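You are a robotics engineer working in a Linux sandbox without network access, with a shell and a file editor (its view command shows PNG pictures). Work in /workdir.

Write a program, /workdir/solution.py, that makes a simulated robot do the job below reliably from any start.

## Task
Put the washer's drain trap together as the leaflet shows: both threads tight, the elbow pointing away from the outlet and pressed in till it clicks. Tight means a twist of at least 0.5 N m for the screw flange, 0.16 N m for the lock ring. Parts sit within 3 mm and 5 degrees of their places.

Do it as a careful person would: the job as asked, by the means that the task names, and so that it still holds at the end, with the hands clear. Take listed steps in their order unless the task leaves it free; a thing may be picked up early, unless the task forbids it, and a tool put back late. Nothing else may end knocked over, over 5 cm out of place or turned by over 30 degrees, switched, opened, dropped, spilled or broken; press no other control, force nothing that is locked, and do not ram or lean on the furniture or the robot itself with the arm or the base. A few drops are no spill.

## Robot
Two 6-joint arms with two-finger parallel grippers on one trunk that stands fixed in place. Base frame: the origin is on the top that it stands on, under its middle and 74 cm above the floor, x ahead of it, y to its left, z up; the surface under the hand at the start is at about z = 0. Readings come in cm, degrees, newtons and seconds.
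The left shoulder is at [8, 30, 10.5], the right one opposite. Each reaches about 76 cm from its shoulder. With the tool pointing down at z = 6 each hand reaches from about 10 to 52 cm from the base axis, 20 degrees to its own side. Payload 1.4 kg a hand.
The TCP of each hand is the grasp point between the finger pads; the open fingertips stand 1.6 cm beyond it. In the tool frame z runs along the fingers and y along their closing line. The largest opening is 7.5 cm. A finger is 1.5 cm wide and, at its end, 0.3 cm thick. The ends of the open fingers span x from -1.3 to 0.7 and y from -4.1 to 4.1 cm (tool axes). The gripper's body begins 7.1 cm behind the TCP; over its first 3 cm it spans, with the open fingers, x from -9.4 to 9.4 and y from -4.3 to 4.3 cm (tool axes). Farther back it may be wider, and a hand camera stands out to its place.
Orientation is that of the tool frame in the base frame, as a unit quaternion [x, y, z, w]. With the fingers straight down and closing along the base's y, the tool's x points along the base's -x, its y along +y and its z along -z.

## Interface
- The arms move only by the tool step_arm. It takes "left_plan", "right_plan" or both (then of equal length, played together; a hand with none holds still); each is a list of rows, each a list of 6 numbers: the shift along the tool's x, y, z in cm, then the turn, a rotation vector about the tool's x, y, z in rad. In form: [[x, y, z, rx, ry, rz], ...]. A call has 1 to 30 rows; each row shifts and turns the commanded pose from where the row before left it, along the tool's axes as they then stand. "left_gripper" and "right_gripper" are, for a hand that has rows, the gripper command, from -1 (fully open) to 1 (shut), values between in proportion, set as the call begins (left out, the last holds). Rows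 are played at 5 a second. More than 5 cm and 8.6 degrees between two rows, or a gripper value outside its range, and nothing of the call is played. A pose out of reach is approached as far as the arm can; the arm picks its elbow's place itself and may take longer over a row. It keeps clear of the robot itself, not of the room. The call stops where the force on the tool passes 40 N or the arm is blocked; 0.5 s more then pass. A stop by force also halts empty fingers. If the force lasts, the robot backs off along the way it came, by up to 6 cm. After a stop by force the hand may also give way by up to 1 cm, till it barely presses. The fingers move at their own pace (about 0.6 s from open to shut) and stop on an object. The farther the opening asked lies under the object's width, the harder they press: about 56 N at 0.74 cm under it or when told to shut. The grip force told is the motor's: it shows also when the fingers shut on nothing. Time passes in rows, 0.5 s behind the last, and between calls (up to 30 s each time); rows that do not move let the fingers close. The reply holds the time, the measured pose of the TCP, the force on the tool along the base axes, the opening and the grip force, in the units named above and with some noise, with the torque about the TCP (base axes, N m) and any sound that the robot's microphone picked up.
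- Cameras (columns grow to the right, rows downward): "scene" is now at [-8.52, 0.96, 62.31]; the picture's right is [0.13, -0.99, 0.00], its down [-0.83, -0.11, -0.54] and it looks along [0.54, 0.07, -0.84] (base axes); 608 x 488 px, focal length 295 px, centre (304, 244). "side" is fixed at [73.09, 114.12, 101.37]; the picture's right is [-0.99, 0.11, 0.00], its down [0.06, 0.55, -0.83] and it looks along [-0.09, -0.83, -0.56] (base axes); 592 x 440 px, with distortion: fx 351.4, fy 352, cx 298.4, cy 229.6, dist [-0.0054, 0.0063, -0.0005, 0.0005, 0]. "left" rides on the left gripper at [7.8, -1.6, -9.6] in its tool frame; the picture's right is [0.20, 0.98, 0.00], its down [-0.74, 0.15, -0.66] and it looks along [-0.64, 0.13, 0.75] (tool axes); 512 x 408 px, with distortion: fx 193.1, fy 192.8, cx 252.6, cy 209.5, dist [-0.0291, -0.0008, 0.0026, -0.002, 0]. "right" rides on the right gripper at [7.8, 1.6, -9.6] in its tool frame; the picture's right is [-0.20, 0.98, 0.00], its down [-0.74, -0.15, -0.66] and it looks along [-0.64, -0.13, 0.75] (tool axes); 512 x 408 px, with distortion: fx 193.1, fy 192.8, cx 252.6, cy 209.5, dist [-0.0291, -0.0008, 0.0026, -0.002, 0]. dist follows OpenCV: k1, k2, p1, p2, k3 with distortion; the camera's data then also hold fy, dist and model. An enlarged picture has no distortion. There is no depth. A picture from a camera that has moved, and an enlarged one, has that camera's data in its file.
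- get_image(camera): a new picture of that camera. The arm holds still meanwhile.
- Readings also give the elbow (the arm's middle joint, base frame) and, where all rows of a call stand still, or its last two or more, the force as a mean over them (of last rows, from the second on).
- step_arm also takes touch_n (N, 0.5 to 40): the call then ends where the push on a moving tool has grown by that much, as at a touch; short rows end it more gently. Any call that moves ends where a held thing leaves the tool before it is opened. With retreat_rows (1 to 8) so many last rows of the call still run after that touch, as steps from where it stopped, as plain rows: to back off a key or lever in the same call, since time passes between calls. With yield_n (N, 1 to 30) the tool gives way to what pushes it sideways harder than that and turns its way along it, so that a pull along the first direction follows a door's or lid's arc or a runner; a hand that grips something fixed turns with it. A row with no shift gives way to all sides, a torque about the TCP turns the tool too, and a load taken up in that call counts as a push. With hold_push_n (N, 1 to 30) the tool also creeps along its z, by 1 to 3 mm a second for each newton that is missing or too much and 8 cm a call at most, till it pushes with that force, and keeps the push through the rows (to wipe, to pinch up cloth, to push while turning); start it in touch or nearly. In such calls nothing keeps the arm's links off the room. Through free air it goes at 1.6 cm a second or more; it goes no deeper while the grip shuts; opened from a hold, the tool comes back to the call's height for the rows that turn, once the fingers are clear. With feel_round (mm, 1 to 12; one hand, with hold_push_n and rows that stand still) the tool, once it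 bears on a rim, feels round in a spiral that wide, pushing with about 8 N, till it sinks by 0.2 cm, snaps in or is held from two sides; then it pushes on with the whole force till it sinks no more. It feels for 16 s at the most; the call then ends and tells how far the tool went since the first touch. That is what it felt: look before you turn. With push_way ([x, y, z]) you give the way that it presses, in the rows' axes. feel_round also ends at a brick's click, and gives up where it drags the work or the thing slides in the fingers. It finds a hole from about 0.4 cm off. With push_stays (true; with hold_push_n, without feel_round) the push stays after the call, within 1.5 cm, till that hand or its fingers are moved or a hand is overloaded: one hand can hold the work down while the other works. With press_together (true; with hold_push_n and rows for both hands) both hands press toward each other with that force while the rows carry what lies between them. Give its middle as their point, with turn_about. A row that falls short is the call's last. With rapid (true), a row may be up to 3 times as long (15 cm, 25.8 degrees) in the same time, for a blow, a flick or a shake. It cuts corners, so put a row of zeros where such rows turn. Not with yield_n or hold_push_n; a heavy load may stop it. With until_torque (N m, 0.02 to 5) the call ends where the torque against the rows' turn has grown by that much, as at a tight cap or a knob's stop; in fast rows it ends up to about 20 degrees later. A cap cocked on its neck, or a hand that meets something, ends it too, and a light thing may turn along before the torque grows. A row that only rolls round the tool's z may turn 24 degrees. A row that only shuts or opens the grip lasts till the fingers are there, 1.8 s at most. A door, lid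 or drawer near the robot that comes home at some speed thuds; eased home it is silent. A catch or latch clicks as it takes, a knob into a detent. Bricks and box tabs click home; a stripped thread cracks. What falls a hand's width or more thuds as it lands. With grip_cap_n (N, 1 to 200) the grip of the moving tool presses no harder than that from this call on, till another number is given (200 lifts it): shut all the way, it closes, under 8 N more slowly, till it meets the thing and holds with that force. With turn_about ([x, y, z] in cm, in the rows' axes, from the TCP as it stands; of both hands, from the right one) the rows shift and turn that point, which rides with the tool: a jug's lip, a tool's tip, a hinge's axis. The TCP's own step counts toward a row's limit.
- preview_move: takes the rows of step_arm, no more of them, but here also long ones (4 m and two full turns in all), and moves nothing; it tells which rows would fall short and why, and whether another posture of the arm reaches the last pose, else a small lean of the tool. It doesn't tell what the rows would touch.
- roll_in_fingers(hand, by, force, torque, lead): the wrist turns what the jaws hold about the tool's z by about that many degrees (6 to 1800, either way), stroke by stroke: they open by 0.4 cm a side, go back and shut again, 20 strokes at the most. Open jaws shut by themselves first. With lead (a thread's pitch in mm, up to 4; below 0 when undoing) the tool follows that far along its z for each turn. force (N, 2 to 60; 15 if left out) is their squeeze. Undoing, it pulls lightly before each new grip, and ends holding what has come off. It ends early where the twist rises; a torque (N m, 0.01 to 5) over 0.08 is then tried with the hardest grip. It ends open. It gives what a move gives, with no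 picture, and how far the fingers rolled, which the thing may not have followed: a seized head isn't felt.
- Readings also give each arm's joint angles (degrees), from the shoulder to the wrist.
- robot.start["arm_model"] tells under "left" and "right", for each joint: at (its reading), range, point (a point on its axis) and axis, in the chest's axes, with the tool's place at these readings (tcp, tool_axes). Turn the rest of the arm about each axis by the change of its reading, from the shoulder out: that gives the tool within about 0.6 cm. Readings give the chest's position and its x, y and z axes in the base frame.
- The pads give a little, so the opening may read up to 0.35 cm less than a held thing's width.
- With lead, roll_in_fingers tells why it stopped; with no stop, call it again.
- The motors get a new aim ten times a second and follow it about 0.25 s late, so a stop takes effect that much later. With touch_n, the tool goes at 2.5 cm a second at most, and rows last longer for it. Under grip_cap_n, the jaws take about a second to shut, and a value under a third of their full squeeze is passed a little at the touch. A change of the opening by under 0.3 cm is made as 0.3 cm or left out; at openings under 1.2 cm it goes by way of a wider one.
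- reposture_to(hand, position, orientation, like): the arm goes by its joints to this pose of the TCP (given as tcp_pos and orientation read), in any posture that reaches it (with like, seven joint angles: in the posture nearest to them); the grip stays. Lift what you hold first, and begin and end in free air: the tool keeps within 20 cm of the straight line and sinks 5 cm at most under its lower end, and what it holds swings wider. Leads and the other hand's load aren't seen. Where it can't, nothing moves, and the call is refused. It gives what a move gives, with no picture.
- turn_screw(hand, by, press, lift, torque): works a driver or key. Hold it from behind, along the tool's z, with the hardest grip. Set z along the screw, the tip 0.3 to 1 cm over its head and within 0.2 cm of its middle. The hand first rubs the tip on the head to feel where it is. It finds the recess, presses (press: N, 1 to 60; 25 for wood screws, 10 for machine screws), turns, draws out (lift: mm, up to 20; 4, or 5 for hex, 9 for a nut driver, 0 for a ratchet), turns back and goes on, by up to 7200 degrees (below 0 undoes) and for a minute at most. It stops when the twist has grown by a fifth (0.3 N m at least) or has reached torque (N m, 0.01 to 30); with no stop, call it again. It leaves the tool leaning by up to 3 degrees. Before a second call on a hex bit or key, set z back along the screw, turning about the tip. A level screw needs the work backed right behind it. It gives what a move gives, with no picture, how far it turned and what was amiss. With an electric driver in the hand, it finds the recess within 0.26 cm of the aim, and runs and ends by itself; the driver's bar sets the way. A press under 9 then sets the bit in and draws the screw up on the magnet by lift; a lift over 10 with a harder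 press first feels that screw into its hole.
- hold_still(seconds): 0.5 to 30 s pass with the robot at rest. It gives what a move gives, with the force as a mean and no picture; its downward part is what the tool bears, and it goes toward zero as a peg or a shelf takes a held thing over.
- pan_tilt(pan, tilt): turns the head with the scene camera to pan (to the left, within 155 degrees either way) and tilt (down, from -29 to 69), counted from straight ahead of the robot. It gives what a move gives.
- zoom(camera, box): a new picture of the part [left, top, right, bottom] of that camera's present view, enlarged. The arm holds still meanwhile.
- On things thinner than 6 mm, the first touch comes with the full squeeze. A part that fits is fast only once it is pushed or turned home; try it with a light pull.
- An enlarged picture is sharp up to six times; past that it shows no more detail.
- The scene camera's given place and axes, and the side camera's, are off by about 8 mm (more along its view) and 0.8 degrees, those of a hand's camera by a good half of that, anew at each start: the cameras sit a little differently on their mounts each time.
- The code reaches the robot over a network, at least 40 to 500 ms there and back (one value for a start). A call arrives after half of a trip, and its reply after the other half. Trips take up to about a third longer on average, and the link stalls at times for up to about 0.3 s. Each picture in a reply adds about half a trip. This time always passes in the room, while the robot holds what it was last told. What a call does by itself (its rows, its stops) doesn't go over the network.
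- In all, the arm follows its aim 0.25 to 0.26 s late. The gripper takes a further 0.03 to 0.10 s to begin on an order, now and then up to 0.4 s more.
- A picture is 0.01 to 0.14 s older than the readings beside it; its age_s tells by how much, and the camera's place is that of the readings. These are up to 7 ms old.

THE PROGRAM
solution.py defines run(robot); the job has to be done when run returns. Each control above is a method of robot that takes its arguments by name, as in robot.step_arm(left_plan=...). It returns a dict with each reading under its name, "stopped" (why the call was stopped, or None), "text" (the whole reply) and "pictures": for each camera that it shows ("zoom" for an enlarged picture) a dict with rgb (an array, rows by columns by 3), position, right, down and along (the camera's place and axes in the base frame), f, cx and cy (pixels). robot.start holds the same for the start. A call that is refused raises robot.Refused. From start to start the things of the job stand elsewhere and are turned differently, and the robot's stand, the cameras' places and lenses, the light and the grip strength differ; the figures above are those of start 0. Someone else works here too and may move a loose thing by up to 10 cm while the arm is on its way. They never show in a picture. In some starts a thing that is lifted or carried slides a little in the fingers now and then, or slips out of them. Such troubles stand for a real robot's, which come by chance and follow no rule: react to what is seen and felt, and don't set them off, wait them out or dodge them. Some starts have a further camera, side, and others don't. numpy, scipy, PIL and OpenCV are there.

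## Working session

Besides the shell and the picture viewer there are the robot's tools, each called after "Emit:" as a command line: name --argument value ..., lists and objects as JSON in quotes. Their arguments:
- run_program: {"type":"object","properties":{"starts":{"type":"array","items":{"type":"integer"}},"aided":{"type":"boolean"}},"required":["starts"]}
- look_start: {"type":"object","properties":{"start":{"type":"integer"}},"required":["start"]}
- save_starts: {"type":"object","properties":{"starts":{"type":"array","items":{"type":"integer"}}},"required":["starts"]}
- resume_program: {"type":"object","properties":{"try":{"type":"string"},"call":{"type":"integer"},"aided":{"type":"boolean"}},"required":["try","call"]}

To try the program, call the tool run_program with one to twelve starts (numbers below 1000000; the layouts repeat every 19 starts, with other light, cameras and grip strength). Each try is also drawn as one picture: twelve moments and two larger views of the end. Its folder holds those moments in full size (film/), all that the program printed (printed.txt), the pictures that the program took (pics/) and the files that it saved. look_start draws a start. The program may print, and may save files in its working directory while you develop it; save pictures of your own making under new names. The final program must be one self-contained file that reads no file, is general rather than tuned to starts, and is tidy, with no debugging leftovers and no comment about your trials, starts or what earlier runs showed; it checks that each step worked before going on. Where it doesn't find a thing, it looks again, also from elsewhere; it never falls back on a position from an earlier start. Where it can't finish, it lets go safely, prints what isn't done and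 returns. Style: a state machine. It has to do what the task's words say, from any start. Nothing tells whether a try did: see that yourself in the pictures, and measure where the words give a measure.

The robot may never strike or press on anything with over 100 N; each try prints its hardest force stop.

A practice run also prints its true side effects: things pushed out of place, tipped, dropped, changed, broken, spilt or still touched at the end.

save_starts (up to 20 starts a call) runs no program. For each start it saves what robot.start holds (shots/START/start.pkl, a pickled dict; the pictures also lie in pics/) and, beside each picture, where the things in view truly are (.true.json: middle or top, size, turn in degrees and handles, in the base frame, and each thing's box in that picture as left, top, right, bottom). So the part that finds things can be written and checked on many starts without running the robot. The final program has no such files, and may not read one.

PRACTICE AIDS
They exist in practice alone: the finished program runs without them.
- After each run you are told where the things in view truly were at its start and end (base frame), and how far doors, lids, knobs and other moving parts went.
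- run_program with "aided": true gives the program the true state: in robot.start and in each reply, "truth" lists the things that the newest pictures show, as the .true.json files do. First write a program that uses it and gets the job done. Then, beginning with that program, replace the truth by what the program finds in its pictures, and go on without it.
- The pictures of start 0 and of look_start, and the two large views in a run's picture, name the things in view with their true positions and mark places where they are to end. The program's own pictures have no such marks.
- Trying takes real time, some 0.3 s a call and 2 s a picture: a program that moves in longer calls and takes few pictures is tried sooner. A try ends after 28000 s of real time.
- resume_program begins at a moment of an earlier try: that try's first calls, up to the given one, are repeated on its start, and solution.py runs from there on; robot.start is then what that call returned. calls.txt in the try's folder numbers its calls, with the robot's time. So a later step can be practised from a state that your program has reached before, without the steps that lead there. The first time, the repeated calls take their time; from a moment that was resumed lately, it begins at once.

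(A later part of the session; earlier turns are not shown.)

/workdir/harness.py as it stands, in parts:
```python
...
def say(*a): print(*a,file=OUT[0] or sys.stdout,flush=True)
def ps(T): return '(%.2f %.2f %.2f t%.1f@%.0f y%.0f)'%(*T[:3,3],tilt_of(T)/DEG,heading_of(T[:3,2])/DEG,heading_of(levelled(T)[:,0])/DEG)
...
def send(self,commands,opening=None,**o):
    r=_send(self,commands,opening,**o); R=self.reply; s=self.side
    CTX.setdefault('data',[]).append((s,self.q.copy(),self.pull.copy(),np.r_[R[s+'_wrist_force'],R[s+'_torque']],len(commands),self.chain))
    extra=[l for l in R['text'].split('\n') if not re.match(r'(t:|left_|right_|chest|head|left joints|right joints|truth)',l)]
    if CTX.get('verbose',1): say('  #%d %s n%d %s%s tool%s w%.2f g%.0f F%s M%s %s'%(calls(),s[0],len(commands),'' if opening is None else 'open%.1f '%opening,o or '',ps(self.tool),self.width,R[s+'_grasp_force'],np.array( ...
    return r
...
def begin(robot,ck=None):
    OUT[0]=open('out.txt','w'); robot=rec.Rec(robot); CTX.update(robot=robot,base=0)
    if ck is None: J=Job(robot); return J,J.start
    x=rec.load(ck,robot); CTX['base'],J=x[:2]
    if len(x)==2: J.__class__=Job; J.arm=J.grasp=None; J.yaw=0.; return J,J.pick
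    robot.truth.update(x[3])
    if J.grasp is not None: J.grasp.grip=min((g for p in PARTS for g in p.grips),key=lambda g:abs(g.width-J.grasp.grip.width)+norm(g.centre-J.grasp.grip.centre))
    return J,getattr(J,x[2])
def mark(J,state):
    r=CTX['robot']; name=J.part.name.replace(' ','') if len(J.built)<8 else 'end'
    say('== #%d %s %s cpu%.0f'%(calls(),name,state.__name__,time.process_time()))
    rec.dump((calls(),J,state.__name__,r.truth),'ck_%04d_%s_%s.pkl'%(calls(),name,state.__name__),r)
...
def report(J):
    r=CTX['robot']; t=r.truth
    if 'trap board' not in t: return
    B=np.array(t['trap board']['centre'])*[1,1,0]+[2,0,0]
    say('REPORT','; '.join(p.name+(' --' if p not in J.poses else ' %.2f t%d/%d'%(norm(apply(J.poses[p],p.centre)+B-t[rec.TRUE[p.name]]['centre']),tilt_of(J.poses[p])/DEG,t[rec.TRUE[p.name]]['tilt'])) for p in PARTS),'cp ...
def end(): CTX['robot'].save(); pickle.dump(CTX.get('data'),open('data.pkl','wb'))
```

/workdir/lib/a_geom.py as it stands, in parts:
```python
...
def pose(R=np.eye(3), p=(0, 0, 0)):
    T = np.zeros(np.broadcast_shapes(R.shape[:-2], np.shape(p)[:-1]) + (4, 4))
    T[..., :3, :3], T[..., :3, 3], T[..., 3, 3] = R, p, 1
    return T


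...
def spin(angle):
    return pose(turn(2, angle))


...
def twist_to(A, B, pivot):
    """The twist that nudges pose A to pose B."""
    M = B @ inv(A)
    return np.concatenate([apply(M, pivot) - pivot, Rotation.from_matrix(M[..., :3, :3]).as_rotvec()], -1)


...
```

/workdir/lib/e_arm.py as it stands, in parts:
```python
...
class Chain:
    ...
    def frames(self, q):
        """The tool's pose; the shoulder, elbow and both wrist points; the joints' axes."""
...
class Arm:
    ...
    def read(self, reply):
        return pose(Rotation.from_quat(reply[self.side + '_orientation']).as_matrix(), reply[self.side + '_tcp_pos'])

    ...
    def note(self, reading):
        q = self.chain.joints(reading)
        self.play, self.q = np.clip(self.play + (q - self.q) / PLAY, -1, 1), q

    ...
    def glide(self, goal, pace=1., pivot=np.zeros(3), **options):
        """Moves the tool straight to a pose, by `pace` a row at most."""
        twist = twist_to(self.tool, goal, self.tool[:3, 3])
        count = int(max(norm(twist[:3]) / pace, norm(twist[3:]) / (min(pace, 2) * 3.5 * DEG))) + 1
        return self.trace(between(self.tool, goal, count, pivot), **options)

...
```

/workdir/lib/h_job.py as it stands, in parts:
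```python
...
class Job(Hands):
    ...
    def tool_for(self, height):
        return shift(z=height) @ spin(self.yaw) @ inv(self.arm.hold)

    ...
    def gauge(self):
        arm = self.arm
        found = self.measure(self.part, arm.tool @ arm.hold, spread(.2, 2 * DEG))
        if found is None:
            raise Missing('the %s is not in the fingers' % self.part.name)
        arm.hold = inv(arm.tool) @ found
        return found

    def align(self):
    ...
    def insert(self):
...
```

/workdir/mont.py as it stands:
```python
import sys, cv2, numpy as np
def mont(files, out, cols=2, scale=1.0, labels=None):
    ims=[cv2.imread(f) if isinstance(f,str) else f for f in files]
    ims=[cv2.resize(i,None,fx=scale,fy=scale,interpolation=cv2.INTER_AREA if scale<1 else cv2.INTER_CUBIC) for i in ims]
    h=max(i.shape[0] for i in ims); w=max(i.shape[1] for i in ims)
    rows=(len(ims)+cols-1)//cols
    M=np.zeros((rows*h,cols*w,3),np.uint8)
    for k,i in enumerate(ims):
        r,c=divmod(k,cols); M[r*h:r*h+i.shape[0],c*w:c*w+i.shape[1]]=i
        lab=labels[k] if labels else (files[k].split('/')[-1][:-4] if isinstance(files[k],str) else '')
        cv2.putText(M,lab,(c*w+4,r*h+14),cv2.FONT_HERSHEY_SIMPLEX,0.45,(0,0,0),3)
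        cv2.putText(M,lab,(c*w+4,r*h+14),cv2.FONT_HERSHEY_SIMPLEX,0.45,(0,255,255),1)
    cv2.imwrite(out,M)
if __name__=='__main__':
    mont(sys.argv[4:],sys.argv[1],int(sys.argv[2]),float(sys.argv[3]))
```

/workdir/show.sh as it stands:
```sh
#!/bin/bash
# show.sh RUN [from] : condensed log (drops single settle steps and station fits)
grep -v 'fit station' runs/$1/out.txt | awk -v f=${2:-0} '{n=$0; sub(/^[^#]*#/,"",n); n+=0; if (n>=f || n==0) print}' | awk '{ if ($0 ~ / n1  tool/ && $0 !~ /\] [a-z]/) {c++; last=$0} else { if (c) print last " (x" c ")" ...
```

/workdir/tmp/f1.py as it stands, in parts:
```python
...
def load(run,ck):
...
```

Emit:
resume_program --try "028_start0" --call 697 --aided true

```text
start 0: the program ran to its end; ended at 983 s after 44 calls; force stops 0; side effects: dt elbow is still touched; picture: runs/029_start0/film.png
truly, at the start (base frame, cm): water seal cup middle [44.9, -10.6, 3.7], turned 0.0 degrees; flange gasket middle [40.0, 28.0, 2.4], turned -90.0 degrees; odour pipe middle [40.5, -20.3, 5.6], turned -37.0 degrees; lint basket middle [25.0, 19.5, 3.6], turned -90.0 degrees; rubber bush middle [13.9, 19.7, 1.1], turned -38.0 degrees; screw flange middle [28.5, -15.8, 3.3], turned -90.0 degrees; lock ring middle [21.9, 32.3, 2.6], turned -96.0 degrees; hose elbow middle [16.3, 5.0, 1.7], turned 36.0 degrees; yellow t-shirt middle [35.0, -48.1, 0.2], its own corners (two of the hem, then the upper outer ends) [[51.7, -25.0, 0.2], [18.4, -25.0, 0.2], [9.8, -59.6, 0.3], [60.2, -59.6, 0.3]], the middle of its top edge [35.0, -68.4, 0.2], 100% lying open; trap pot middle [36.5, 7.6, 5.5], turned -90.0 degrees; trap board middle [34.5, 7.0, 1.5], turned -90.0 degrees; trap leaflet middle [62.7, 10.8, 13.3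], turned -94.0 degrees
truly, at the end (base frame, cm): flange gasket middle [36.5, 6.9, 10.0], turned -47.0 degrees; odour pipe middle [36.6, 6.9, 10.0], turned 9.0 degrees; lint basket middle [36.6, 7.0, 13.7], turned -118.0 degrees; rubber bush middle [36.6, 6.9, 16.2], turned -51.0 degrees; screw flange middle [36.5, 6.9, 11.5], turned -75.0 degrees; lock ring middle [36.5, 6.9, 14.7], turned -149.0 degrees; hose elbow middle [36.9, 9.0, 19.9], turned 82.0 degrees; trap pot middle [36.5, 7.5, 5.5], turned -91.0 degrees; trap board middle [34.5, 7.0, 1.5], turned -90.0 degrees; trap leaflet middle [62.7, 10.8, 13.3], turned -94.0 degrees
```

```bash
cd /workdir; ./show.sh 029_start0 0 250; ls runs/029_start0/dbg
```

```text
== #697 elbow pick cpu1
  #698 r n13  tool(-12.22 -43.22 29.80 t133.3@-18 y-20) w5.46 g0 F[0.2 1.1 2.6] M[-0.03 -0.1   0.07] 
  #699 l n12  tool(-18.51 -1.29 11.21 t168.6@-127 y71) w1.74 g0 F[ 3.  -2.3  1. ] M[ 0.08 -0.03 -0.03] 
  #700 fit elbow v1 s0.43 e25 sh0.99 (-23.66 -0.87 1.92 t97.0@-53 y35) c[-20.16  -2.01   1.48] from(-23.59 -0.69 1.99 t96.4@-53 y35) TRUE [-20.2  -2.    1.7] t97 y36.0
  #701 l n7 open4.7  tool(-18.14 -2.27 5.30 t168.4@-129 y64) w4.73 g0 F[1.2 0.7 2.1] M[ 0.09 -0.01 -0.06] 
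  #702 fit elbow v1 s0.40 e22 sh1.00 (-23.66 -0.73 1.88 t97.1@-54 y33) c[-20.18  -1.93   1.4 ] from(-23.66 -0.87 1.92 t97.0@-53 y35) TRUE [-20.2  -2.    1.7] t97 y36.0
  #703 l n3  tool(-18.21 -2.30 3.71 t167.8@-131 y62) w4.73 g0 F[-1.4 -1.1  2.2] M[0.11 0.   0.09] 
  #704 l n1  tool(-18.37 -2.36 3.68 t167.2@-132 y61) w4.73 g0 F[-0.2 -1.8  2.2] M[ 0.06 -0.01  0.02]  (x1)
  #705 l n3  tool(-18.33 -2.46 2.56 t166.7@-132 y61) w4.73 g0 F[-0.9 -0.5  2.2] M[ 0.07  0.01 -0.01] 
  #706 l n1  tool(-18.35 -2.46 2.21 t166.7@-134 y56) w4.73 g0 F[-0.8 -0.8  0.4] M[ 0.04 -0.02 -0.02]  (x1)
  #707 l n4 open0.0 {'grip_cap_n': 40} tool(-18.35 -2.46 2.19 t166.7@-134 y56) w2.94 g33 F[-0.5  0.3  1.2] M[-0.03  0.04 -0.02] 
  #708 l n6  tool(-18.13 -2.39 5.42 t166.8@-136 y52) w2.94 g34 F[-1.  -0.8 -2.6] M[ 0.   -0.06  0.03] 
  #709 fit elbow v1 s0.41 e23 sh0.91 (-23.57 -0.85 5.36 t99.0@-53 y37) c[-20.07  -1.95   4.85] from(-23.46 -0.72 5.15 t97.6@-53 y34) TRUE [-20.1  -2.    5.1] t99 y37.0
== #709 elbow carry cpu1
  #710 l n6  tool(-18.40 0.02 15.36 t155.6@-93 y122) w2.94 g34 F[ 0.5 -2.   2. ] M[ 0.03 -0.13  0.02] 
  #711 l n23  tool(-1.57 -4.52 34.25 t73.5@-35 y-112) w2.94 g34 F[ 3.3 -1.3  1. ] M[ 0.05  0.11 -0.08] 
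  #712 l n7  tool(-0.23 3.30 23.98 t79.3@-23 y-109) w2.94 g33 F[-1.1 -0.7  3. ] M[ 0.12  0.05 -0.07] 
  #713 fit elbow v1 s0.35 e14 sh0.89 (0.07 0.06 19.42 t1.3@-113 y80) c[ 0.41  2.07 22.52] from(0.06 -0.09 19.52 t1.3@-134 y80) TRUE [ 0.   2.  22.4] t1 y81.0
  #714 r n16  tool(-1.83 -11.02 26.35 t138.2@77 y56) w5.46 g0 F[-2.7 -1.5 -4.1] M[-0.09  0.06 -0.08] 
== #714 elbow align cpu4
  #716 fit elbow v2 s0.39 e15 sh0.93 (-0.20 0.03 19.32 t1.4@-135 y79) c[ 0.14  2.05 22.41] from(0.07 0.06 19.42 t1.3@-113 y80) TRUE [ 0.1  2.1 22.4] t1 y81.0
  #717 l n3  tool(0.34 3.35 21.87 t80.9@-22 y-108) w2.94 g33 F[0.7 0.4 3.3] M[ 0.09  0.08 -0.05] 
  #720 l n1  tool(0.19 3.56 22.13 t80.4@-21 y-108) w2.94 g33 F[ 3.5 -0.6 -1.8] M[-0.01  0.   -0.04]  (x3)
  #722 fit elbow v2 s0.37 e14 sh0.91 (0.06 0.12 17.52 t0.4@-102 y80) c[ 0.44  2.18 20.58] from(0.03 0.04 17.62 t0.7@-59 y80) TRUE [ 0.4  2.2 20.6] t1 y82.0
  #727 l n1  tool(0.10 3.36 21.94 t80.7@-22 y-109) w2.94 g34 F[ 0.8  1.5 -1.7] M[ 0.   -0.02  0.01]  (x5)
  #729 fit elbow v2 s0.38 e14 sh0.92 (-0.04 -0.08 17.29 t0.9@-67 y79) c[ 0.37  1.95 20.36] from(-0.03 -0.05 17.39 t0.6@-75 y79) TRUE [ 0.3  1.9 20.4] t1 y81.0
== #729 elbow insert cpu7
  #730 l n2  tool(0.22 3.28 21.60 t79.8@-21 y-109) w2.94 g33 F[-0.1  1.7  3.1] M[ 0.08  0.11 -0.06] 
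  #732 fit elbow v2 s0.37 e12 sh0.83 (0.16 -0.19 16.95 t0.2@-172 y80) c[ 0.53  1.88 20.  ] from(0.16 -0.15 17.12 t0.5@178 y79) TRUE [ 0.5  1.9 20. ] t1 y82.0
== #732 elbow let_go cpu8
  #733 l n3  tool(0.13 3.31 21.54 t79.0@-21 y-109) w2.94 g34 F[0.5 1.1 3.6] M[ 0.09  0.06 -0.03] 
  #735 fit elbow v2 s0.37 e12 sh0.82 (0.13 -0.16 16.92 t0.8@157 y80) c[ 0.47  1.93 19.96] from(0.16 -0.19 17.09 t1.1@154 y80) TRUE [ 0.4  1.9 19.9] t1 y82.0
== #735 elbow let_go cpu8
  #736 l n4  tool(0.12 3.35 21.51 t78.0@-21 y-109) w2.94 g33 F[-0.4  1.5  4. ] M[ 0.06  0.02 -0.07] 
  #738 fit elbow v2 s0.38 e13 sh0.83 (0.18 -0.20 16.93 t1.8@139 y80) c[ 0.49  1.94 19.94] from(0.19 -0.22 17.11 t2.0@141 y80) TRUE [ 0.5  2.  19.9] t2 y82.0
== #738 elbow let_go cpu9
  #739 l n5  tool(0.07 3.41 21.54 t76.9@-21 y-109) w2.94 g33 F[0.1 3.1 3.5] M[-0.03  0.13 -0.11] 
  #741 fit elbow v2 s0.36 e11 sh0.83 (0.20 -0.21 16.93 t2.8@146 y79) c[ 0.46  1.95 19.93] from(0.19 -0.22 17.17 t3.1@140 y80) TRUE [ 0.4  2.  19.9] t3 y82.0
== #741 elbow let_go cpu10
REPORT cup 0.15 t0/0; gasket 0.13 t0/0; flange 0.19 t1/0; pipe 0.21 t1/0; basket 0.13 t0/0; lock ring 0.10 t0/0; bush 0.15 t0/3; elbow -- cpu10
0700_001_elbow_0.jpg
0702_002_elbow_0.jpg
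0709_003_elbow_0.jpg
0713_004_elbow_0.jpg
0716_005_elbow_0.jpg
0716_005_elbow_1.jpg
0722_006_elbow_0.jpg
0722_006_elbow_1.jpg
0729_007_elbow_0.jpg
0729_007_elbow_1.jpg
0732_008_elbow_0.jpg
0732_008_elbow_1.jpg
0735_009_elbow_0.jpg
0735_009_elbow_1.jpg
0738_010_elbow_0.jpg
0738_010_elbow_1.jpg
0741_011_elbow_0.jpg
0741_011_elbow_1.jpg
```

```bash
cd /workdir
python mont.py tmp/m.png 3 0.9 runs/029_start0/dbg/0722* runs/029_start0/dbg/0741* runs/028_start0/dbg/0697*
cat > tmp/stiff.py <<'EOF'
import sys,pickle; sys.path[:0]=['/workdir/lib','/workdir']
from e_arm import *
np.set_printoptions(suppress=True,precision=2,linewidth=170)
D=[d for r in sys.argv[1:] for d in pickle.load(open('runs/%s/data.pkl'%r,'rb'))]
P=[];Tq=[]
for s,q,pull,w,n,ch in D:
    T,pts,ax=ch.frames(q); piv=np.array([ch.base,pts[0],pts[1],pts[2],pts[3],pts[3]])
    tau=(ax*(np.cross((T[:3,3]-piv)/100,w[:3])+w[3:])).sum(1)
    P.append(pull/DEG);Tq.append(tau)
P=np.array(P);Tq=np.array(Tq)
for j in range(6):
    c=np.polyfit(P[:,j],Tq[:,j],1); print(j,c,'res',np.std(Tq[:,j]-np.polyval(c,P[:,j])).round(3),'range',P[:,j].min().round(2),P[:,j].max().round(2), np.corrcoef(P[:,j],Tq[:,j])[0,1].round(2))
EOF
python tmp/stiff.py 029_start0
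```

```text
0 [-0.72 -0.08] res 0.296 range -0.72 0.32 -0.61
1 [-0.69 -0.47] res 0.602 range -1.44 0.46 -0.53
2 [-1.04  0.38] res 0.453 range -0.7 1.42 -0.81
3 [-0.19 -0.18] res 0.482 range -1.9 2.16 -0.32
4 [ 0.08 -0.05] res 0.204 range -1.62 1.59 0.34
5 [-0.01 -0.03] res 0.096 range -2.34 0.91 -0.1
```

View /workdir/tmp/m.png

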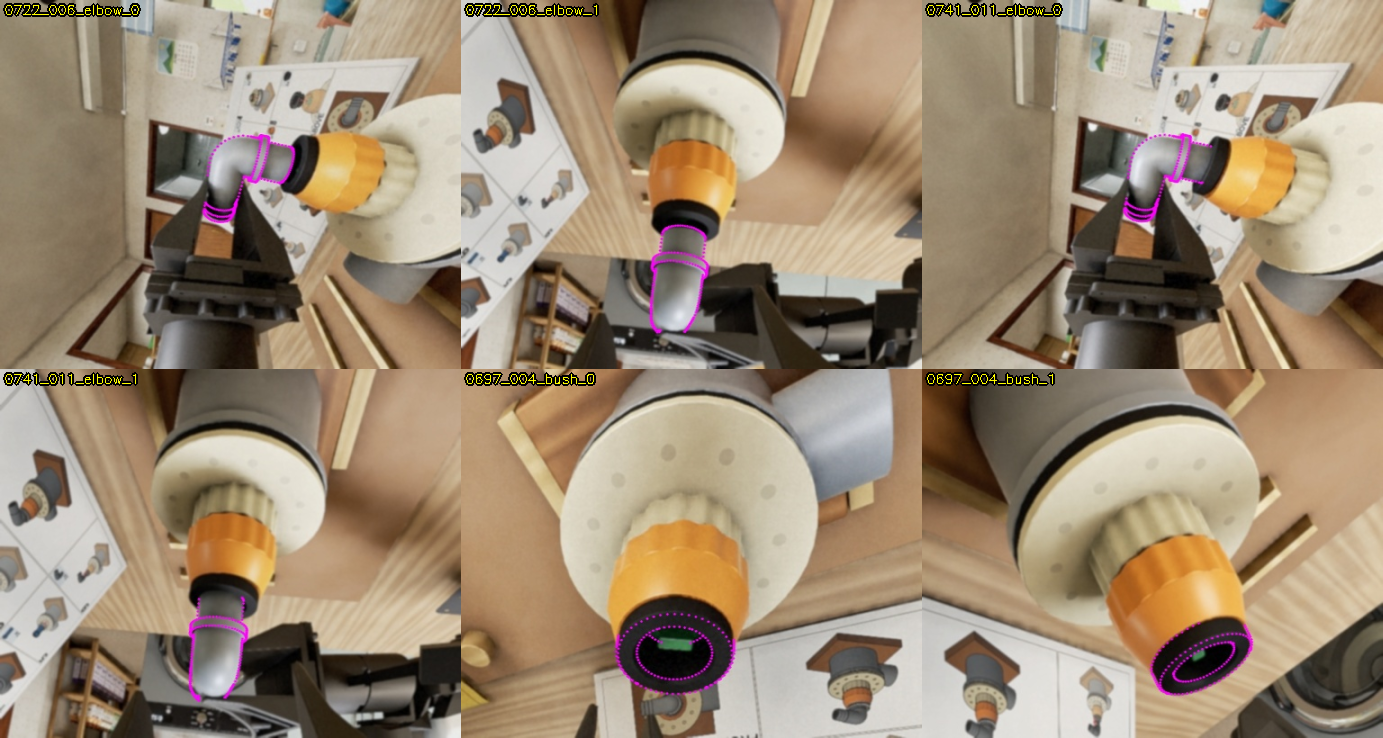

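```bash
cd /workdir; cat >> tmp/stiff.py <<'EOF'
for d,p,t in zip(D,P,Tq): print(d[0][0],d[4],p,t,d[3],(d[1]/DEG).round(0))
EOF
python tmp/stiff.py 029_start0 | tail -32; python - <<'EOF'
import pickle
L=pickle.load(open('/workdir/runs/029_start0/log.pkl','rb'))
print(L[-3][2]['text'][:1500])
EOF
```

```text
0 [-0.72 -0.08] res 0.296 range -0.72 0.32 -0.61
1 [-0.69 -0.47] res 0.602 range -1.44 0.46 -0.53
2 [-1.04  0.38] res 0.453 range -0.7 1.42 -0.81
3 [-0.19 -0.18] res 0.482 range -1.9 2.16 -0.32
4 [ 0.08 -0.05] res 0.204 range -1.62 1.59 0.34
5 [-0.01 -0.03] res 0.096 range -2.34 0.91 -0.1
r 13 [-0.6  -0.51  0.84  1.1   1.56  0.72] [ 0.28 -0.59 -0.94 -0.44 -0.24  0.  ] [ 0.2   1.1   2.6  -0.03 -0.1   0.07] [-20. -35.  82.  88.  -1.  -0.]
l 12 [-0.58 -0.78  0.51 -0.97  1.2  -2.34] [ 0.46 -0.17 -1.16 -0.81 -0.13 -0.14] [ 3.   -2.3   1.    0.08 -0.03 -0.03] [-49.  -4. 100.  80.  12. -86.]
l 7 [-0.67  0.16  1.42 -1.3   0.96 -1.05] [ 0.34 -0.49 -0.54 -0.02 -0.11  0.03] [ 1.2   0.7   2.1   0.09 -0.01 -0.06] [-50.   1. 109.  66.  12. -88.]
l 3 [ 0.13  0.28  1.22 -1.06  1.3   0.26] [-0.41 -0.47 -0.42  0.08  0.37 -0.11] [-1.4  -1.1   2.2   0.11  0.    0.09] [-49.   3. 111.  62.  13. -86.]
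l 1 [ 0.07  0.17  1.12 -0.31  1.34  0.08] [-0.25 -0.6  -0.9  -0.26  0.33 -0.09] [-0.2  -1.8   2.2   0.06 -0.01  0.02] [-49.   3. 111.  62.  14. -86.]
l 3 [-0.26  0.08  1.09 -0.77  0.3  -1.49] [-0.31 -0.49 -0.39  0.08  0.3  -0.  ] [-0.9  -0.5   2.2   0.07  0.01 -0.01] [-49.   5. 113.  59.  14. -86.]
l 1 [-0.08  0.18  0.53 -0.14  0.28 -0.54] [-0.33 -0.09 -0.1  -0.    0.16  0.01] [-0.8  -0.8   0.4   0.04 -0.02 -0.02] [-49.   5. 113.  59.  14. -87.]
l 4 [-0.13  0.16  0.52 -0.2   0.31 -0.46] [-0.12 -0.26 -0.08  0.12  0.18  0.04] [-0.5   0.3   1.2  -0.03  0.04 -0.02] [-49.   5. 113.  59.  14. -87.]
l 6 [-0.12 -1.28 -0.7   0.97  0.29 -0.04] [-0.33  0.63  0.62 -0.   -0.07 -0.01] [-1.   -0.8  -2.6   0.   -0.06  0.03] [-48.   2. 107.  67.  14. -86.]
l 6 [ 0.32 -0.52  1.    0.86  1.59 -1.34] [-0.1  -0.43 -1.05 -0.57  0.19 -0.05] [ 0.5  -2.    2.    0.03 -0.13  0.02] [-42. -22. 109.  75.  20. -99.]
l 23 [ 0.06 -1.26  1.14 -1.9  -0.88  0.39] [ 0.45  0.58 -0.34  0.11 -0.22 -0.03] [ 3.3  -1.3   1.    0.05  0.11 -0.08] [-40. -24. 129. -33.  -5. -77.]
l 7 [-0.01 -0.33  1.28 -1.24 -1.01 -1.16] [-0.49 -0.98 -1.18 -0.65  0.28 -0.06] [-1.1  -0.7   3.    0.12  0.05 -0.07] [-30. -25. 150. -48.  -7. -86.]
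r 16 [ 0.09  0.46 -0.69 -0.62 -0.04 -0.92] [0.19 1.1  1.8  1.2  0.1  0.24] [-2.7  -1.5  -4.1  -0.09  0.06 -0.08] [ 35.   6.  59.  82. -27. -53.]
l 3 [-0.72 -0.44  0.96 -0.96 -1.62 -0.94] [ 0.21 -0.95 -1.35 -0.66 -0.08 -0.09] [ 0.7   0.4   3.3   0.09  0.08 -0.05] [-30. -20. 152. -53.  -8. -87.]
l 1 [-0.44 -0.94  1.15 -0.51 -1.03 -0.47] [ 0.02  0.39 -0.56  0.13 -0.03 -0.  ] [ 3.2  -1.9   0.3   0.    0.04 -0.04] [-30. -20. 152. -53.  -9. -87.]
l 1 [-0.41 -1.44  1.08 -0.32 -0.49 -0.28] [ 0.45  0.59 -0.19  0.3  -0.21  0.06] [ 3.5  -0.6  -0.4   0.04  0.04 -0.06] [-30. -20. 152. -53.  -9. -87.]
l 1 [-0.39 -1.3   0.58 -0.04 -0.17 -0.22] [ 0.47  1.02  0.37  0.59 -0.23  0.09] [ 3.5  -0.6  -1.8  -0.01  0.   -0.04] [-30. -21. 152. -53.  -9. -87.]
l 1 [-0.66 -0.43  0.41 -0.33 -0.49 -0.06] [-0.12  0.54  0.42  0.34  0.03  0.03] [ 0.6  -0.9  -1.3  -0.04  0.    0.03] [-30. -21. 152. -53.  -8. -87.]
l 1 [-0.7  -0.33  0.17 -0.02 -0.22 -0.04] [ 0.28 -0.73 -0.26 -0.42 -0.12 -0.08] [-1.6   2.    1.3   0.    0.01  0.  ] [-30. -21. 152. -53.  -8. -87.]
l 1 [-0.68 -0.63  0.02  0.16 -0.01 -0.03] [ 0.77 -0.33  0.02 -0.16 -0.35 -0.05] [-0.2   2.8   0.5   0.    0.04 -0.02] [-30. -20. 153. -54.  -8. -87.]
l 1 [-0.6  -0.75  0.04 -0.    0.17 -0.05] [ 0.59  0.4   0.49  0.28 -0.29  0.03] [ 0.9   1.4  -1.2  -0.03  0.    0.  ] [-31. -20. 152. -53.  -9. -87.]
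l 1 [-0.5  -0.42  0.08 -0.79  0.05 -0.04] [ 0.61  0.54  0.72  0.39 -0.29  0.09] [ 0.8   1.5  -1.7   0.   -0.02  0.01] [-31. -20. 152. -53.  -9. -87.]
l 2 [-0.71  0.02  1.2  -0.24 -1.5  -0.57] [ 0.43 -1.03 -1.02 -0.66 -0.17 -0.12] [-0.1   1.7   3.1   0.08  0.11 -0.06] [-31. -17. 153. -58. -10. -87.]
l 3 [-0.64  0.29  1.3  -0.01 -1.21 -0.54] [ 0.4  -1.13 -1.35 -0.77 -0.18 -0.1 ] [ 0.5   1.1   3.6   0.09  0.06 -0.03] [-31. -16. 154. -61. -10. -87.]
l 4 [-0.52  0.14  1.37  0.89 -0.93 -0.28] [ 0.3  -1.43 -1.39 -0.97 -0.1  -0.15] [-0.4   1.5   4.    0.06  0.02 -0.07] [-31. -14. 154. -65. -10. -88.]
l 5 [-0.48 -0.07  1.32  2.16 -0.94  0.91] [ 0.83 -1.26 -1.05 -0.83 -0.37 -0.26] [ 0.1   3.1   3.5  -0.03  0.13 -0.11] [-31. -12. 155. -68. -10. -87.]
t: 983.0
left_tcp_pos: [35.63, 10.35, 22.29]
left_orientation: [0.346, -0.503, 0.651, -0.45]
left_wrist_force: [0.1, 3.1, 3.5]
left_torque: [-0.03, 0.13, -0.11]
left_gripper_width: 2.94
left_grasp_force: 33.4
left_joint angles: [31.3, -11.7, 0.0, 168.6, -81.9, 100.0, 87.2]
left_elbow: [3.09, 31.7, 36.4]
right_tcp_pos: [34.62, -4.06, 26.39]
right_orientation: [0.702, -0.615, -0.177, -0.314]
right_wrist_force: [-2.3, -1.2, -2.0]
right_torque: [-0.07, 0.06, -0.06]
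right_gripper_width: 5.46
right_grasp_force: 0.0
right_joint angles: [35.5, 5.6, 0.0, 72.6, 68.1, 62.8, -53.7]
right_elbow: [9.7, -27.3, 36.8]
left joints allow a turn about the tool's z of: [180.0, -20.0]
chest position: [0.01, 0.0, 10.51]
chest axes: [[1.0, 0.0, 0.0], [0.0, 1.0, 0.0], [0.0, 0.0, 1.0]]
head pan, tilt: [7.3, 57.2]
```

```bash
cd /workdir; cat > solution.py <<'EOF'
import sys; sys.path.insert(0,'/workdir')
from harness import *
def sync(arm):
    say('pull before',arm.pull/DEG)
    old=arm.command
    way=1 if arm.pull[5]<0 else -1
    r=arm.send(np.array([arm.command@spin(way*k*.25*DEG) for k in range(1,13)]),until_torque=.02)
    say('sync',r,twist_to(old,arm.command,old[:3,3])*[1,1,1,57,57,57],arm.pull/DEG)
def run(robot):
    J,s=begin(robot,'/workdir/runs/029_start0/ck_0729_elbow_insert.pkl')
    try:
        arm=J.arm
        arm.glide(J.tool_for(18.),.5)
        sync(arm); sync(arm)
        for k in range(5):
            arm.glide(J.tool_for(17.7),.5); say(arm.pull/DEG)
            arm.glide(J.tool_for(19),.5); say(arm.pull/DEG)
            if k==1: break
        J.align()
        for h in (16.9,16.4,15.9,15.5):
            arm.glide(J.tool_for(h),.25,touching=True); J.gauge(); say(arm.pull/DEG)
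            mark(J,J.let_go)
    except Exception: say(traceback.format_exc())
    report(J)
    end()
EOF
```

```text
(no output)
```

Emit:
resume_program --try "029_start0" --call 729 --aided true

```text
start 0: the program ran to its end; ended at 1006 s after 32 calls; force stops 0; side effects: dt elbow is still touched; picture: runs/030_start0/film.png
truly, at the start (base frame, cm): water seal cup middle [44.9, -10.6, 3.7], turned 0.0 degrees; flange gasket middle [40.0, 28.0, 2.4], turned -90.0 degrees; odour pipe middle [40.5, -20.3, 5.6], turned -37.0 degrees; lint basket middle [25.0, 19.5, 3.6], turned -90.0 degrees; rubber bush middle [13.9, 19.7, 1.1], turned -38.0 degrees; screw flange middle [28.5, -15.8, 3.3], turned -90.0 degrees; lock ring middle [21.9, 32.3, 2.6], turned -96.0 degrees; hose elbow middle [16.3, 5.0, 1.7], turned 36.0 degrees; yellow t-shirt middle [35.0, -48.1, 0.2], its own corners (two of the hem, then the upper outer ends) [[51.7, -25.0, 0.2], [18.4, -25.0, 0.2], [9.8, -59.6, 0.3], [60.2, -59.6, 0.3]], the middle of its top edge [35.0, -68.4, 0.2], 100% lying open; trap pot middle [36.5, 7.6, 5.5], turned -90.0 degrees; trap board middle [34.5, 7.0, 1.5], turned -90.0 degrees; trap leaflet middle [62.7, 10.8, 13.3], turned -94.0 degrees
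truly, at the end (base frame, cm): flange gasket middle [36.5, 6.9, 10.0], turned -47.0 degrees; lint basket middle [36.6, 7.0, 13.7], turned -118.0 degrees; rubber bush middle [36.6, 6.9, 16.1], turned -53.0 degrees; screw flange middle [36.5, 6.9, 11.5], turned -75.0 degrees; lock ring middle [36.5, 6.9, 14.7], turned -149.0 degrees; hose elbow middle [36.9, 9.1, 19.9], turned 83.0 degrees; trap pot middle [36.5, 7.5, 5.5], turned -91.0 degrees; trap board middle [34.5, 7.0, 1.5], turned -90.0 degrees; trap leaflet middle [62.7, 10.8, 13.3], turned -94.0 degrees
```

```bash
cd /workdir; ./show.sh 030_start0 0 280;  python tmp/stiff.py 030_start0 | cut -c1-140 | head -30
```

```text
  #730 l n2  tool(0.24 3.51 22.16 t80.7@-21 y-107) w2.94 g34 F[ 0.4  1.3 -4.1] M[ 0.   -0.09 -0.03] 
pull before [-0.67 -1.16 -0.68  0.85 -0.83 -0.98]
  #731 l n12 {'until_torque': 0.02} tool(0.27 3.50 22.26 t80.6@-21 y-107) w2.94 g33 F[ 0.5  0.7 -4.4] M[-0.1  -0.07 -0.04] 
sync None [-0.    0.    0.    2.73 -1.02  0.64] [-0.65 -1.59 -0.73  1.41 -0.73  0.46]
pull before [-0.65 -1.59 -0.73  1.41 -0.73  0.46]
  #732 l n12 {'until_torque': 0.02} tool(0.24 3.51 22.40 t80.6@-21 y-107) w2.94 g33 F[-2.4  1.7  0.8] M[0.08 0.03 0.  ] 
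sync None [ 0.   -0.   -0.   -2.73  1.02 -0.64] [-0.51 -0.48 -0.39 -0.08 -0.51 -1.22]
  #733 l n1  tool(0.35 3.43 21.65 t80.9@-21 y-107) w2.94 g33 F[ 0.6 -1.3  1.8] M[0.08 0.09 0.07]  (x1)
[-0.65 -0.57  0.73 -0.22 -0.06 -0.8 ]
  #734 l n4  tool(0.05 3.46 23.20 t80.3@-21 y-108) w2.94 g34 F[ 1.7  1.  -3.2] M[ 0.   -0.12 -0.01] 
[-0.33 -1.13 -1.09  1.58 -0.08 -0.76]
  #735 l n3  tool(0.28 3.34 21.61 t81.2@-21 y-108) w2.94 g33 F[0.8 0.1 3.3] M[0.11 0.09 0.01] 
[-0.44 -0.31  0.79 -0.81 -0.45 -0.7 ]
  #736 l n4  tool(0.04 3.43 23.43 t80.2@-21 y-108) w2.94 g33 F[ 1.1  0.1 -4.2] M[ 0.02 -0.08  0.  ] 
[-0.64 -0.73 -0.77  0.92 -0.92 -0.68]
  #738 fit elbow v2 s0.32 e7 sh0.93 (-0.03 -0.08 18.80 t0.8@-45 y80) c[ 0.38  1.96 21.86] from(-0.01 0.01 18.93 t0.2@-109 y80) TRUE [ 0.3  2.  21.6] t2 y82.0
  #739 l n2  tool(0.28 3.34 21.59 t81.6@-21 y-108) w2.94 g33 F[-0.3  0.5  3.4] M[ 0.07  0.08 -0.03] 
  #747 l n1  tool(0.10 3.56 22.09 t80.4@-20 y-108) w2.94 g33 F[-2.4  1.5 -1.8] M[-0.02 -0.04 -0.02]  (x8)
  #749 fit elbow v2 s0.38 e14 sh0.91 (0.08 0.06 17.54 t0.5@-27 y80) c[ 0.47  2.13 20.59] from(0.00 -0.01 17.66 t0.7@-22 y80) TRUE [ 0.4  2.2 20.6] t1 y83.0
  #750 l n3  tool(0.28 3.52 21.74 t79.6@-20 y-108) w2.94 g33 F[0.6 1.8 3.7] M[-0.02  0.15  0.  ] 
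  #752 fit elbow v2 s0.36 e12 sh0.91 (0.27 -0.04 17.08 t0.3@-173 y80) c[ 0.63  2.03 20.13] from(0.23 -0.06 17.33 t0.5@130 y80) TRUE [ 0.6  2.1 20. ] t1 y83.0
[-0.62  0.26  1.23 -0.64 -1.08  0.69]
== #752 elbow let_go cpu3
  #753 l n3  tool(0.22 3.50 21.62 t78.4@-20 y-108) w2.94 g33 F[-0.7  0.2  3.7] M[ 0.07  0.08 -0.04] 
  #755 fit elbow v2 s0.37 e14 sh0.90 (0.29 -0.10 17.06 t1.4@148 y80) c[ 0.6   2.02 20.09] from(0.34 -0.06 17.16 t1.6@161 y80) TRUE [ 0.5  2.  20. ] t1 y83.0
[-0.55 -0.53  1.23  1.37 -0.91 -0.34]
== #755 elbow let_go cpu4
  #756 l n5  tool(0.13 3.48 21.58 t77.2@-20 y-109) w2.94 g33 F[0.8 0.8 4.3] M[-0.06  0.09 -0.04] 
  #758 fit elbow v2 s0.37 e12 sh0.84 (0.26 -0.13 16.99 t2.6@145 y80) c[ 0.53  2.02 19.99] from(0.29 -0.13 17.22 t2.8@141 y80) TRUE [ 0.5  2.1 19.9] t2 y83.0
[-0.68 -0.45  1.17  2.29 -1.16  0.68]
== #758 elbow let_go cpu5
  #759 l n6  tool(0.03 3.50 21.59 t76.5@-20 y-109) w2.94 g33 F[-0.7  1.7  4.8] M[-0.02  0.1  -0.09] 
  #761 fit elbow v2 s0.36 e12 sh0.85 (0.23 -0.16 16.99 t3.2@143 y80) c[ 0.48  2.02 19.98] from(0.28 -0.16 17.21 t3.5@143 y80) TRUE [ 0.4  2.1 19.9] t3 y83.0
[-0.3  -0.13  1.3   4.34 -0.52  0.87]
== #761 elbow let_go cpu5
REPORT cup 0.15 t0/0; gasket 0.13 t0/0; flange 0.19 t1/0; pipe 0.11 t1/0; basket 0.13 t0/0; lock ring 0.10 t0/0; bush 0.07 t0/0; elbow -- cpu5
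0 [-0.06  0.15] res 0.269 range -0.91 -0.1 -0.05
1 [-1.56 -0.87] res 0.543 range -1.59 0.57 -0.82
2 [-1.12  0.24] res 0.495 range -1.09 1.44 -0.9
3 [-0.01 -0.04] res 0.64 range -2.05 4.21 -0.03
4 [ 0.04 -0.06] res 0.126 range -1.41 0.14 0.15
5 [-0.14 -0.04] res 0.117 range -1.22 0.84 -0.57
l 2 [-0.67 -1.16 -0.68  0.85 -0.83 -0.98] [ 0.44  1.26  1.73  0.9  -0.17  0.2 ] [ 0.4   1.3  -4.1   0.   -0.09 -0.03] [-31. -21. 152. -52. -
l 12 [-0.65 -1.59 -0.73  1.41 -0.73  0.46] [ 0.27  1.38  1.79  0.95 -0.11  0.12] [ 0.5   0.7  -4.4  -0.1  -0.07 -0.04] [-31. -21. 152. -52. 
l 12 [-0.51 -0.48 -0.39 -0.08 -0.51 -1.22] [ 0.04 -0.58  0.06 -0.26  0.01  0.01] [-2.4   1.7   0.8   0.08  0.03  0.  ] [-31. -22. 152. -51. 
l 1 [-0.65 -0.57  0.73 -0.22 -0.06 -0.8 ] [-0.2  -0.35 -0.8  -0.26  0.05 -0.01] [ 0.6  -1.3   1.8   0.08  0.09  0.07] [-31. -19. 153. -55. -
l 4 [-0.33 -1.13 -1.09  1.58 -0.08 -0.76] [ 0.62  1.1   1.22  0.71 -0.28  0.19] [ 1.7   1.   -3.2   0.   -0.12 -0.01] [-31. -24. 151. -49. -
l 3 [-0.44 -0.31  0.79 -0.81 -0.45 -0.7 ] [ 0.2  -0.9  -1.35 -0.64 -0.1  -0.07] [0.8  0.1  3.3  0.11 0.09 0.01] [-31. -19. 153. -54. -10. -8
l 4 [-0.64 -0.73 -0.77  0.92 -0.92 -0.68] [ 0.24  1.47  1.72  1.   -0.1   0.24] [ 1.1   0.1  -4.2   0.02 -0.08  0.  ] [-31. -24. 151. -48. -
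l 2 [-0.49 -0.11  1.01 -2.05 -1.04 -0.72] [ 0.06 -1.11 -1.28 -0.74 -0.02 -0.12] [-0.3   0.5   3.4   0.07  0.08 -0.03] [-31. -20. 152. -53. -
l 1 [-0.27 -0.96  0.95 -0.45 -0.82 -0.32] [ 0.28  0.33 -0.63  0.1  -0.14 -0.  ] [ 3.5  -1.2   0.6   0.03  0.08 -0.04] [-31. -20. 153. -54. -
l 1 [-0.24 -1.07  1.05 -0.34 -0.34 -0.21] [-0.15  0.8  -0.12  0.4   0.04  0.08] [ 3.2  -2.6  -0.9   0.   -0.01  0.01] [-31. -21. 153. -54. -
l 1 [-0.39 -0.96  1.17 -0.43 -0.44 -0.03] [-0.37  0.59 -0.39  0.25  0.18  0.04] [ 2.9  -3.   -0.2   0.01  0.01 -0.04] [-31. -21. 153. -53. -
l 1 [-0.1  -0.51  0.96  0.07  0.09 -0.12] [ 0.24  0.25 -0.39  0.07 -0.12 -0.04] [ 2.5  -0.7   0.2  -0.04  0.03 -0.04] [-31. -21. 153. -54. -
l 1 [-0.16 -0.36 -0.47  0.09  0.13 -0.08] [ 0.56 -0.32  0.   -0.17 -0.24 -0.05] [-0.3   2.3   0.4  -0.01  0.   -0.06] [-32. -21. 153. -54. -
l 1 [-0.4  -0.33 -0.69  0.26 -0.29  0.05] [ 0.02 -0.1   0.67  0.04  0.03 -0.01] [-2.3   1.7  -0.8  -0.02 -0.01 -0.04] [-31. -21. 153. -54. -
l 1 [-0.1  -0.08 -0.82 -0.06  0.14 -0.05] [ 0.22  0.02  0.91  0.15 -0.1   0.03] [-2.3   2.2  -1.2   0.    0.01  0.02] [-31. -21. 153. -54. -
l 1 [-0.32 -0.14 -0.7   0.08 -0.27  0.1 ] [-0.04  0.2   1.07  0.25  0.05  0.04] [-2.4   1.5  -1.8  -0.02 -0.04 -0.02] [-31. -21. 153. -54. -
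l 3 [-0.79  0.57  1.38 -0.99 -1.34  0.64] [ 0.65 -1.18 -1.36 -0.79 -0.34 -0.23] [ 0.6   1.8   3.7  -0.02  0.15  0.  ] [-31. -17. 153. -58. -
l 3 [-0.79 -0.11  1.33  0.92 -1.2  -0.35] [-0.12 -1.22 -1.29 -0.82  0.07 -0.14] [-0.7   0.2   3.7   0.07  0.08 -0.04] [-32. -15. 154. -63. -
l 5 [-0.91 -0.22  1.36  2.02 -1.41  0.69] [ 0.35 -1.37 -1.68 -0.96 -0.19 -0.27] [ 0.8   0.8   4.3  -0.06  0.09 -0.04] [-32. -12. 155. -67. -
l 6 [-0.48  0.06  1.44  4.21 -0.76  0.84] [ 0.28 -1.71 -1.57 -1.16 -0.11 -0.29] [-0.7   1.7   4.8  -0.02  0.1  -0.09] [-32. -11. 155. -69. -
```

```bash
cd /workdir
cat > solution.py <<'EOF'
import sys; sys.path.insert(0,'/workdir')
from harness import *
def sync(arm):
    say('pull before',arm.pull/DEG)
    T=arm.read(arm.reply)
    r=arm.robot.reposture_to(hand=arm.side,position=T[:3,3].tolist(),orientation=Rotation.from_matrix(T[:3,:3]).as_quat().tolist(),like=arm.reply[arm.side+'_joint angles'])
    say(r['text'][:900])
    arm.reply=r; arm.note(arm.read(r)); arm.command=T
    say('sync',arm.pull/DEG)
def run(robot):
    J,s=begin(robot,'/workdir/runs/029_start0/ck_0729_elbow_insert.pkl')
    try:
        arm=J.arm
        arm.glide(J.tool_for(19.),.5)
        sync(arm)
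        for k in range(2):
            arm.glide(J.tool_for(17.7),.5); say(arm.pull/DEG)
            arm.glide(J.tool_for(19),.5); say(arm.pull/DEG)
        J.gauge()
        bias=np.zeros(3)
        for k in range(7):
            arm.glide(pose(p=bias)@J.tool_for(17.8),.5)
            arm.glide(pose(p=bias)@J.tool_for(16.4),.25,touching=True); T=J.gauge(); say('PECK',ps(T),bias,arm.pull/DEG)
            if T[2,3]<16.75: break
            bias[:2]-=.7*T[:2,3]
        mark(J,J.let_go)
        arm.glide(pose(p=bias)@J.tool_for(15.5),.25,touching=True); T=J.gauge()
        mark(J,J.let_go)
    except Exception: say(traceback.format_exc())
    report(J)
    end()
EOF
```

```text
(no output)
```

Emit:
resume_program --try "029_start0" --call 729 --aided true

```text
start 0: the program ran to its end; ended at 987 s after 15 calls; force stops 0; side effects: dt elbow is still touched; picture: runs/031_start0/film.png
truly, at the start (base frame, cm): water seal cup middle [44.9, -10.6, 3.7], turned 0.0 degrees; flange gasket middle [40.0, 28.0, 2.4], turned -90.0 degrees; odour pipe middle [40.5, -20.3, 5.6], turned -37.0 degrees; lint basket middle [25.0, 19.5, 3.6], turned -90.0 degrees; rubber bush middle [13.9, 19.7, 1.1], turned -38.0 degrees; screw flange middle [28.5, -15.8, 3.3], turned -90.0 degrees; lock ring middle [21.9, 32.3, 2.6], turned -96.0 degrees; hose elbow middle [16.3, 5.0, 1.7], turned 36.0 degrees; yellow t-shirt middle [35.0, -48.1, 0.2], its own corners (two of the hem, then the upper outer ends) [[51.7, -25.0, 0.2], [18.4, -25.0, 0.2], [9.8, -59.6, 0.3], [60.2, -59.6, 0.3]], the middle of its top edge [35.0, -68.4, 0.2], 100% lying open; trap pot middle [36.5, 7.6, 5.5], turned -90.0 degrees; trap board middle [34.5, 7.0, 1.5], turned -90.0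 degrees; trap leaflet middle [62.7, 10.8, 13.3], turned -94.0 degrees
truly, at the end (base frame, cm): flange gasket middle [36.5, 6.9, 10.0], turned -47.0 degrees; rubber bush middle [36.6, 6.9, 16.1], turned -55.0 degrees; screw flange middle [36.5, 7.0, 11.5], turned -75.0 degrees; lock ring middle [36.5, 7.0, 14.7], turned -149.0 degrees; hose elbow middle [36.9, 9.0, 18.4], turned 82.0 degrees; trap pot middle [36.5, 7.6, 5.5], turned -91.0 degrees; trap board middle [34.5, 7.0, 1.5], turned -90.0 degrees; trap leaflet middle [62.7, 10.8, 13.3], turned -94.0 degrees
```

```bash
cd /workdir; ./show.sh 031_start0 0 280
```

```text
  #730 l n4  tool(0.27 3.47 23.33 t80.2@-21 y-108) w2.94 g33 F[ 0.8  0.9 -3.3] M[ 0.01 -0.13 -0.04] 
pull before [-0.79 -1.43 -0.61  1.47 -1.13 -0.92]
t: 976.6
left_tcp_pos: [35.94, 10.39, 24.14]
left_orientation: [0.356, -0.527, 0.631, -0.444]
left_wrist_force: [-1.3, 1.2, 1.5]
left_torque: [0.03, 0.03, -0.04]
left_gripper_width: 2.94
left_grasp_force: 33.5
left_joint angles: [30.9, -23.7, 0.0, 164.1, -61.6, 99.9, 87.0]
left_elbow: [-1.4, 34.4, 34.7]
right_tcp_pos: [34.65, -4.09, 26.37]
right_orientation: [0.701, -0.615, -0.178, -0.313]
right_wrist_force: [-2.4, -2.0, -2.7]
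right_torque: [-0.09, 0.04, -0.06]
right_gripper_width: 5.46
right_grasp_force: 0.0
right_joint angles: [35.5, 5.6, 0.0, 72.7, 68.1, 62.8, -53.7]
right_elbow: [9.69, -27.3, 36.81]
chest position: [0.01, 0.0, 10.51]
chest axes: [[1.0, 0.0, 0.0], [0.0, 1.0, 0.0], [0.0, 0.0, 1.0]]
head pan, tilt: [7.3, 57.2]
sync [-0.13 -0.03  0.31 -0.53 -0.04  0.04]
  #732 l n3  tool(0.25 3.43 21.63 t81.7@-21 y-108) w2.94 g33 F[1.4 1.4 3.5] M[ 0.12  0.09 -0.02] 
[-0.6   0.65  0.91 -2.39 -0.85 -0.6 ]
  #733 l n4  tool(0.14 3.54 23.34 t80.4@-21 y-108) w2.94 g33 F[ 1.5  1.  -4.3] M[ 0.01 -0.09 -0.03] 
[-0.55 -0.8  -0.8   0.83 -0.67 -0.53]
  #734 l n3  tool(0.26 3.47 21.58 t81.6@-21 y-108) w2.94 g33 F[-0.2  1.4  2.9] M[ 0.03  0.08 -0.03] 
[-0.61  0.41  0.76 -1.94 -0.9   0.16]
  #735 l n4  tool(0.07 3.51 23.32 t80.3@-21 y-108) w2.94 g33 F[ 1.   1.8 -4.1] M[-0.1  -0.1  -0.04] 
[-0.33 -0.85 -0.96  1.18 -0.39  0.46]
  #737 fit elbow v2 s0.36 e12 sh0.93 (-0.00 0.00 18.65 t0.4@-35 y80) c[ 0.37  2.07 21.71] from(0.01 0.08 18.83 t0.1@-14 y80) TRUE [ 0.3  2.1 21.6] t1 y83.0
  #738 l n2  tool(0.13 3.38 21.74 t81.3@-21 y-108) w2.94 g33 F[-0.9 -2.5  3.6] M[0.12 0.06 0.06] 
  #739 l n4  tool(0.12 3.39 20.72 t81.0@-21 y-108) w2.94 g33 F[-1.2 -0.9  3.6] M[0.11 0.11 0.01] 
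  #741 fit elbow v2 s0.34 e9 sh0.79 (-0.03 -0.08 16.00 t1.6@-31 y79) c[ 0.43  1.95 19.07] from(0.00 -0.04 16.12 t1.0@-43 y80) TRUE [ 0.4  1.9 18.9] t2 y82.0
PECK (-0.03 -0.08 16.00 t1.6@-31 y79) [0. 0. 0.] [ 0.35  0.58  0.84 -1.93  0.4  -0.68]
== #741 elbow let_go cpu2
  #742 l n3  tool(0.08 3.45 20.08 t79.7@-21 y-109) w2.94 g34 F[-0.4  1.8  4.5] M[ 0.06  0.11 -0.12] 
  #744 fit elbow v2 s0.37 e12 sh0.75 (-0.01 -0.10 15.45 t0.5@-28 y80) c[ 0.38  1.96 18.5 ] from(0.00 -0.13 15.66 t0.5@52 y80) TRUE [ 0.4  2.  18.4] t1 y82.0
== #744 elbow let_go cpu2
REPORT cup 0.15 t0/0; gasket 0.13 t0/0; flange 0.25 t1/0; pipe 0.11 t1/0; basket 0.13 t0/0; lock ring 0.00 t0/0; bush 0.07 t0/0; elbow -- cpu2
```

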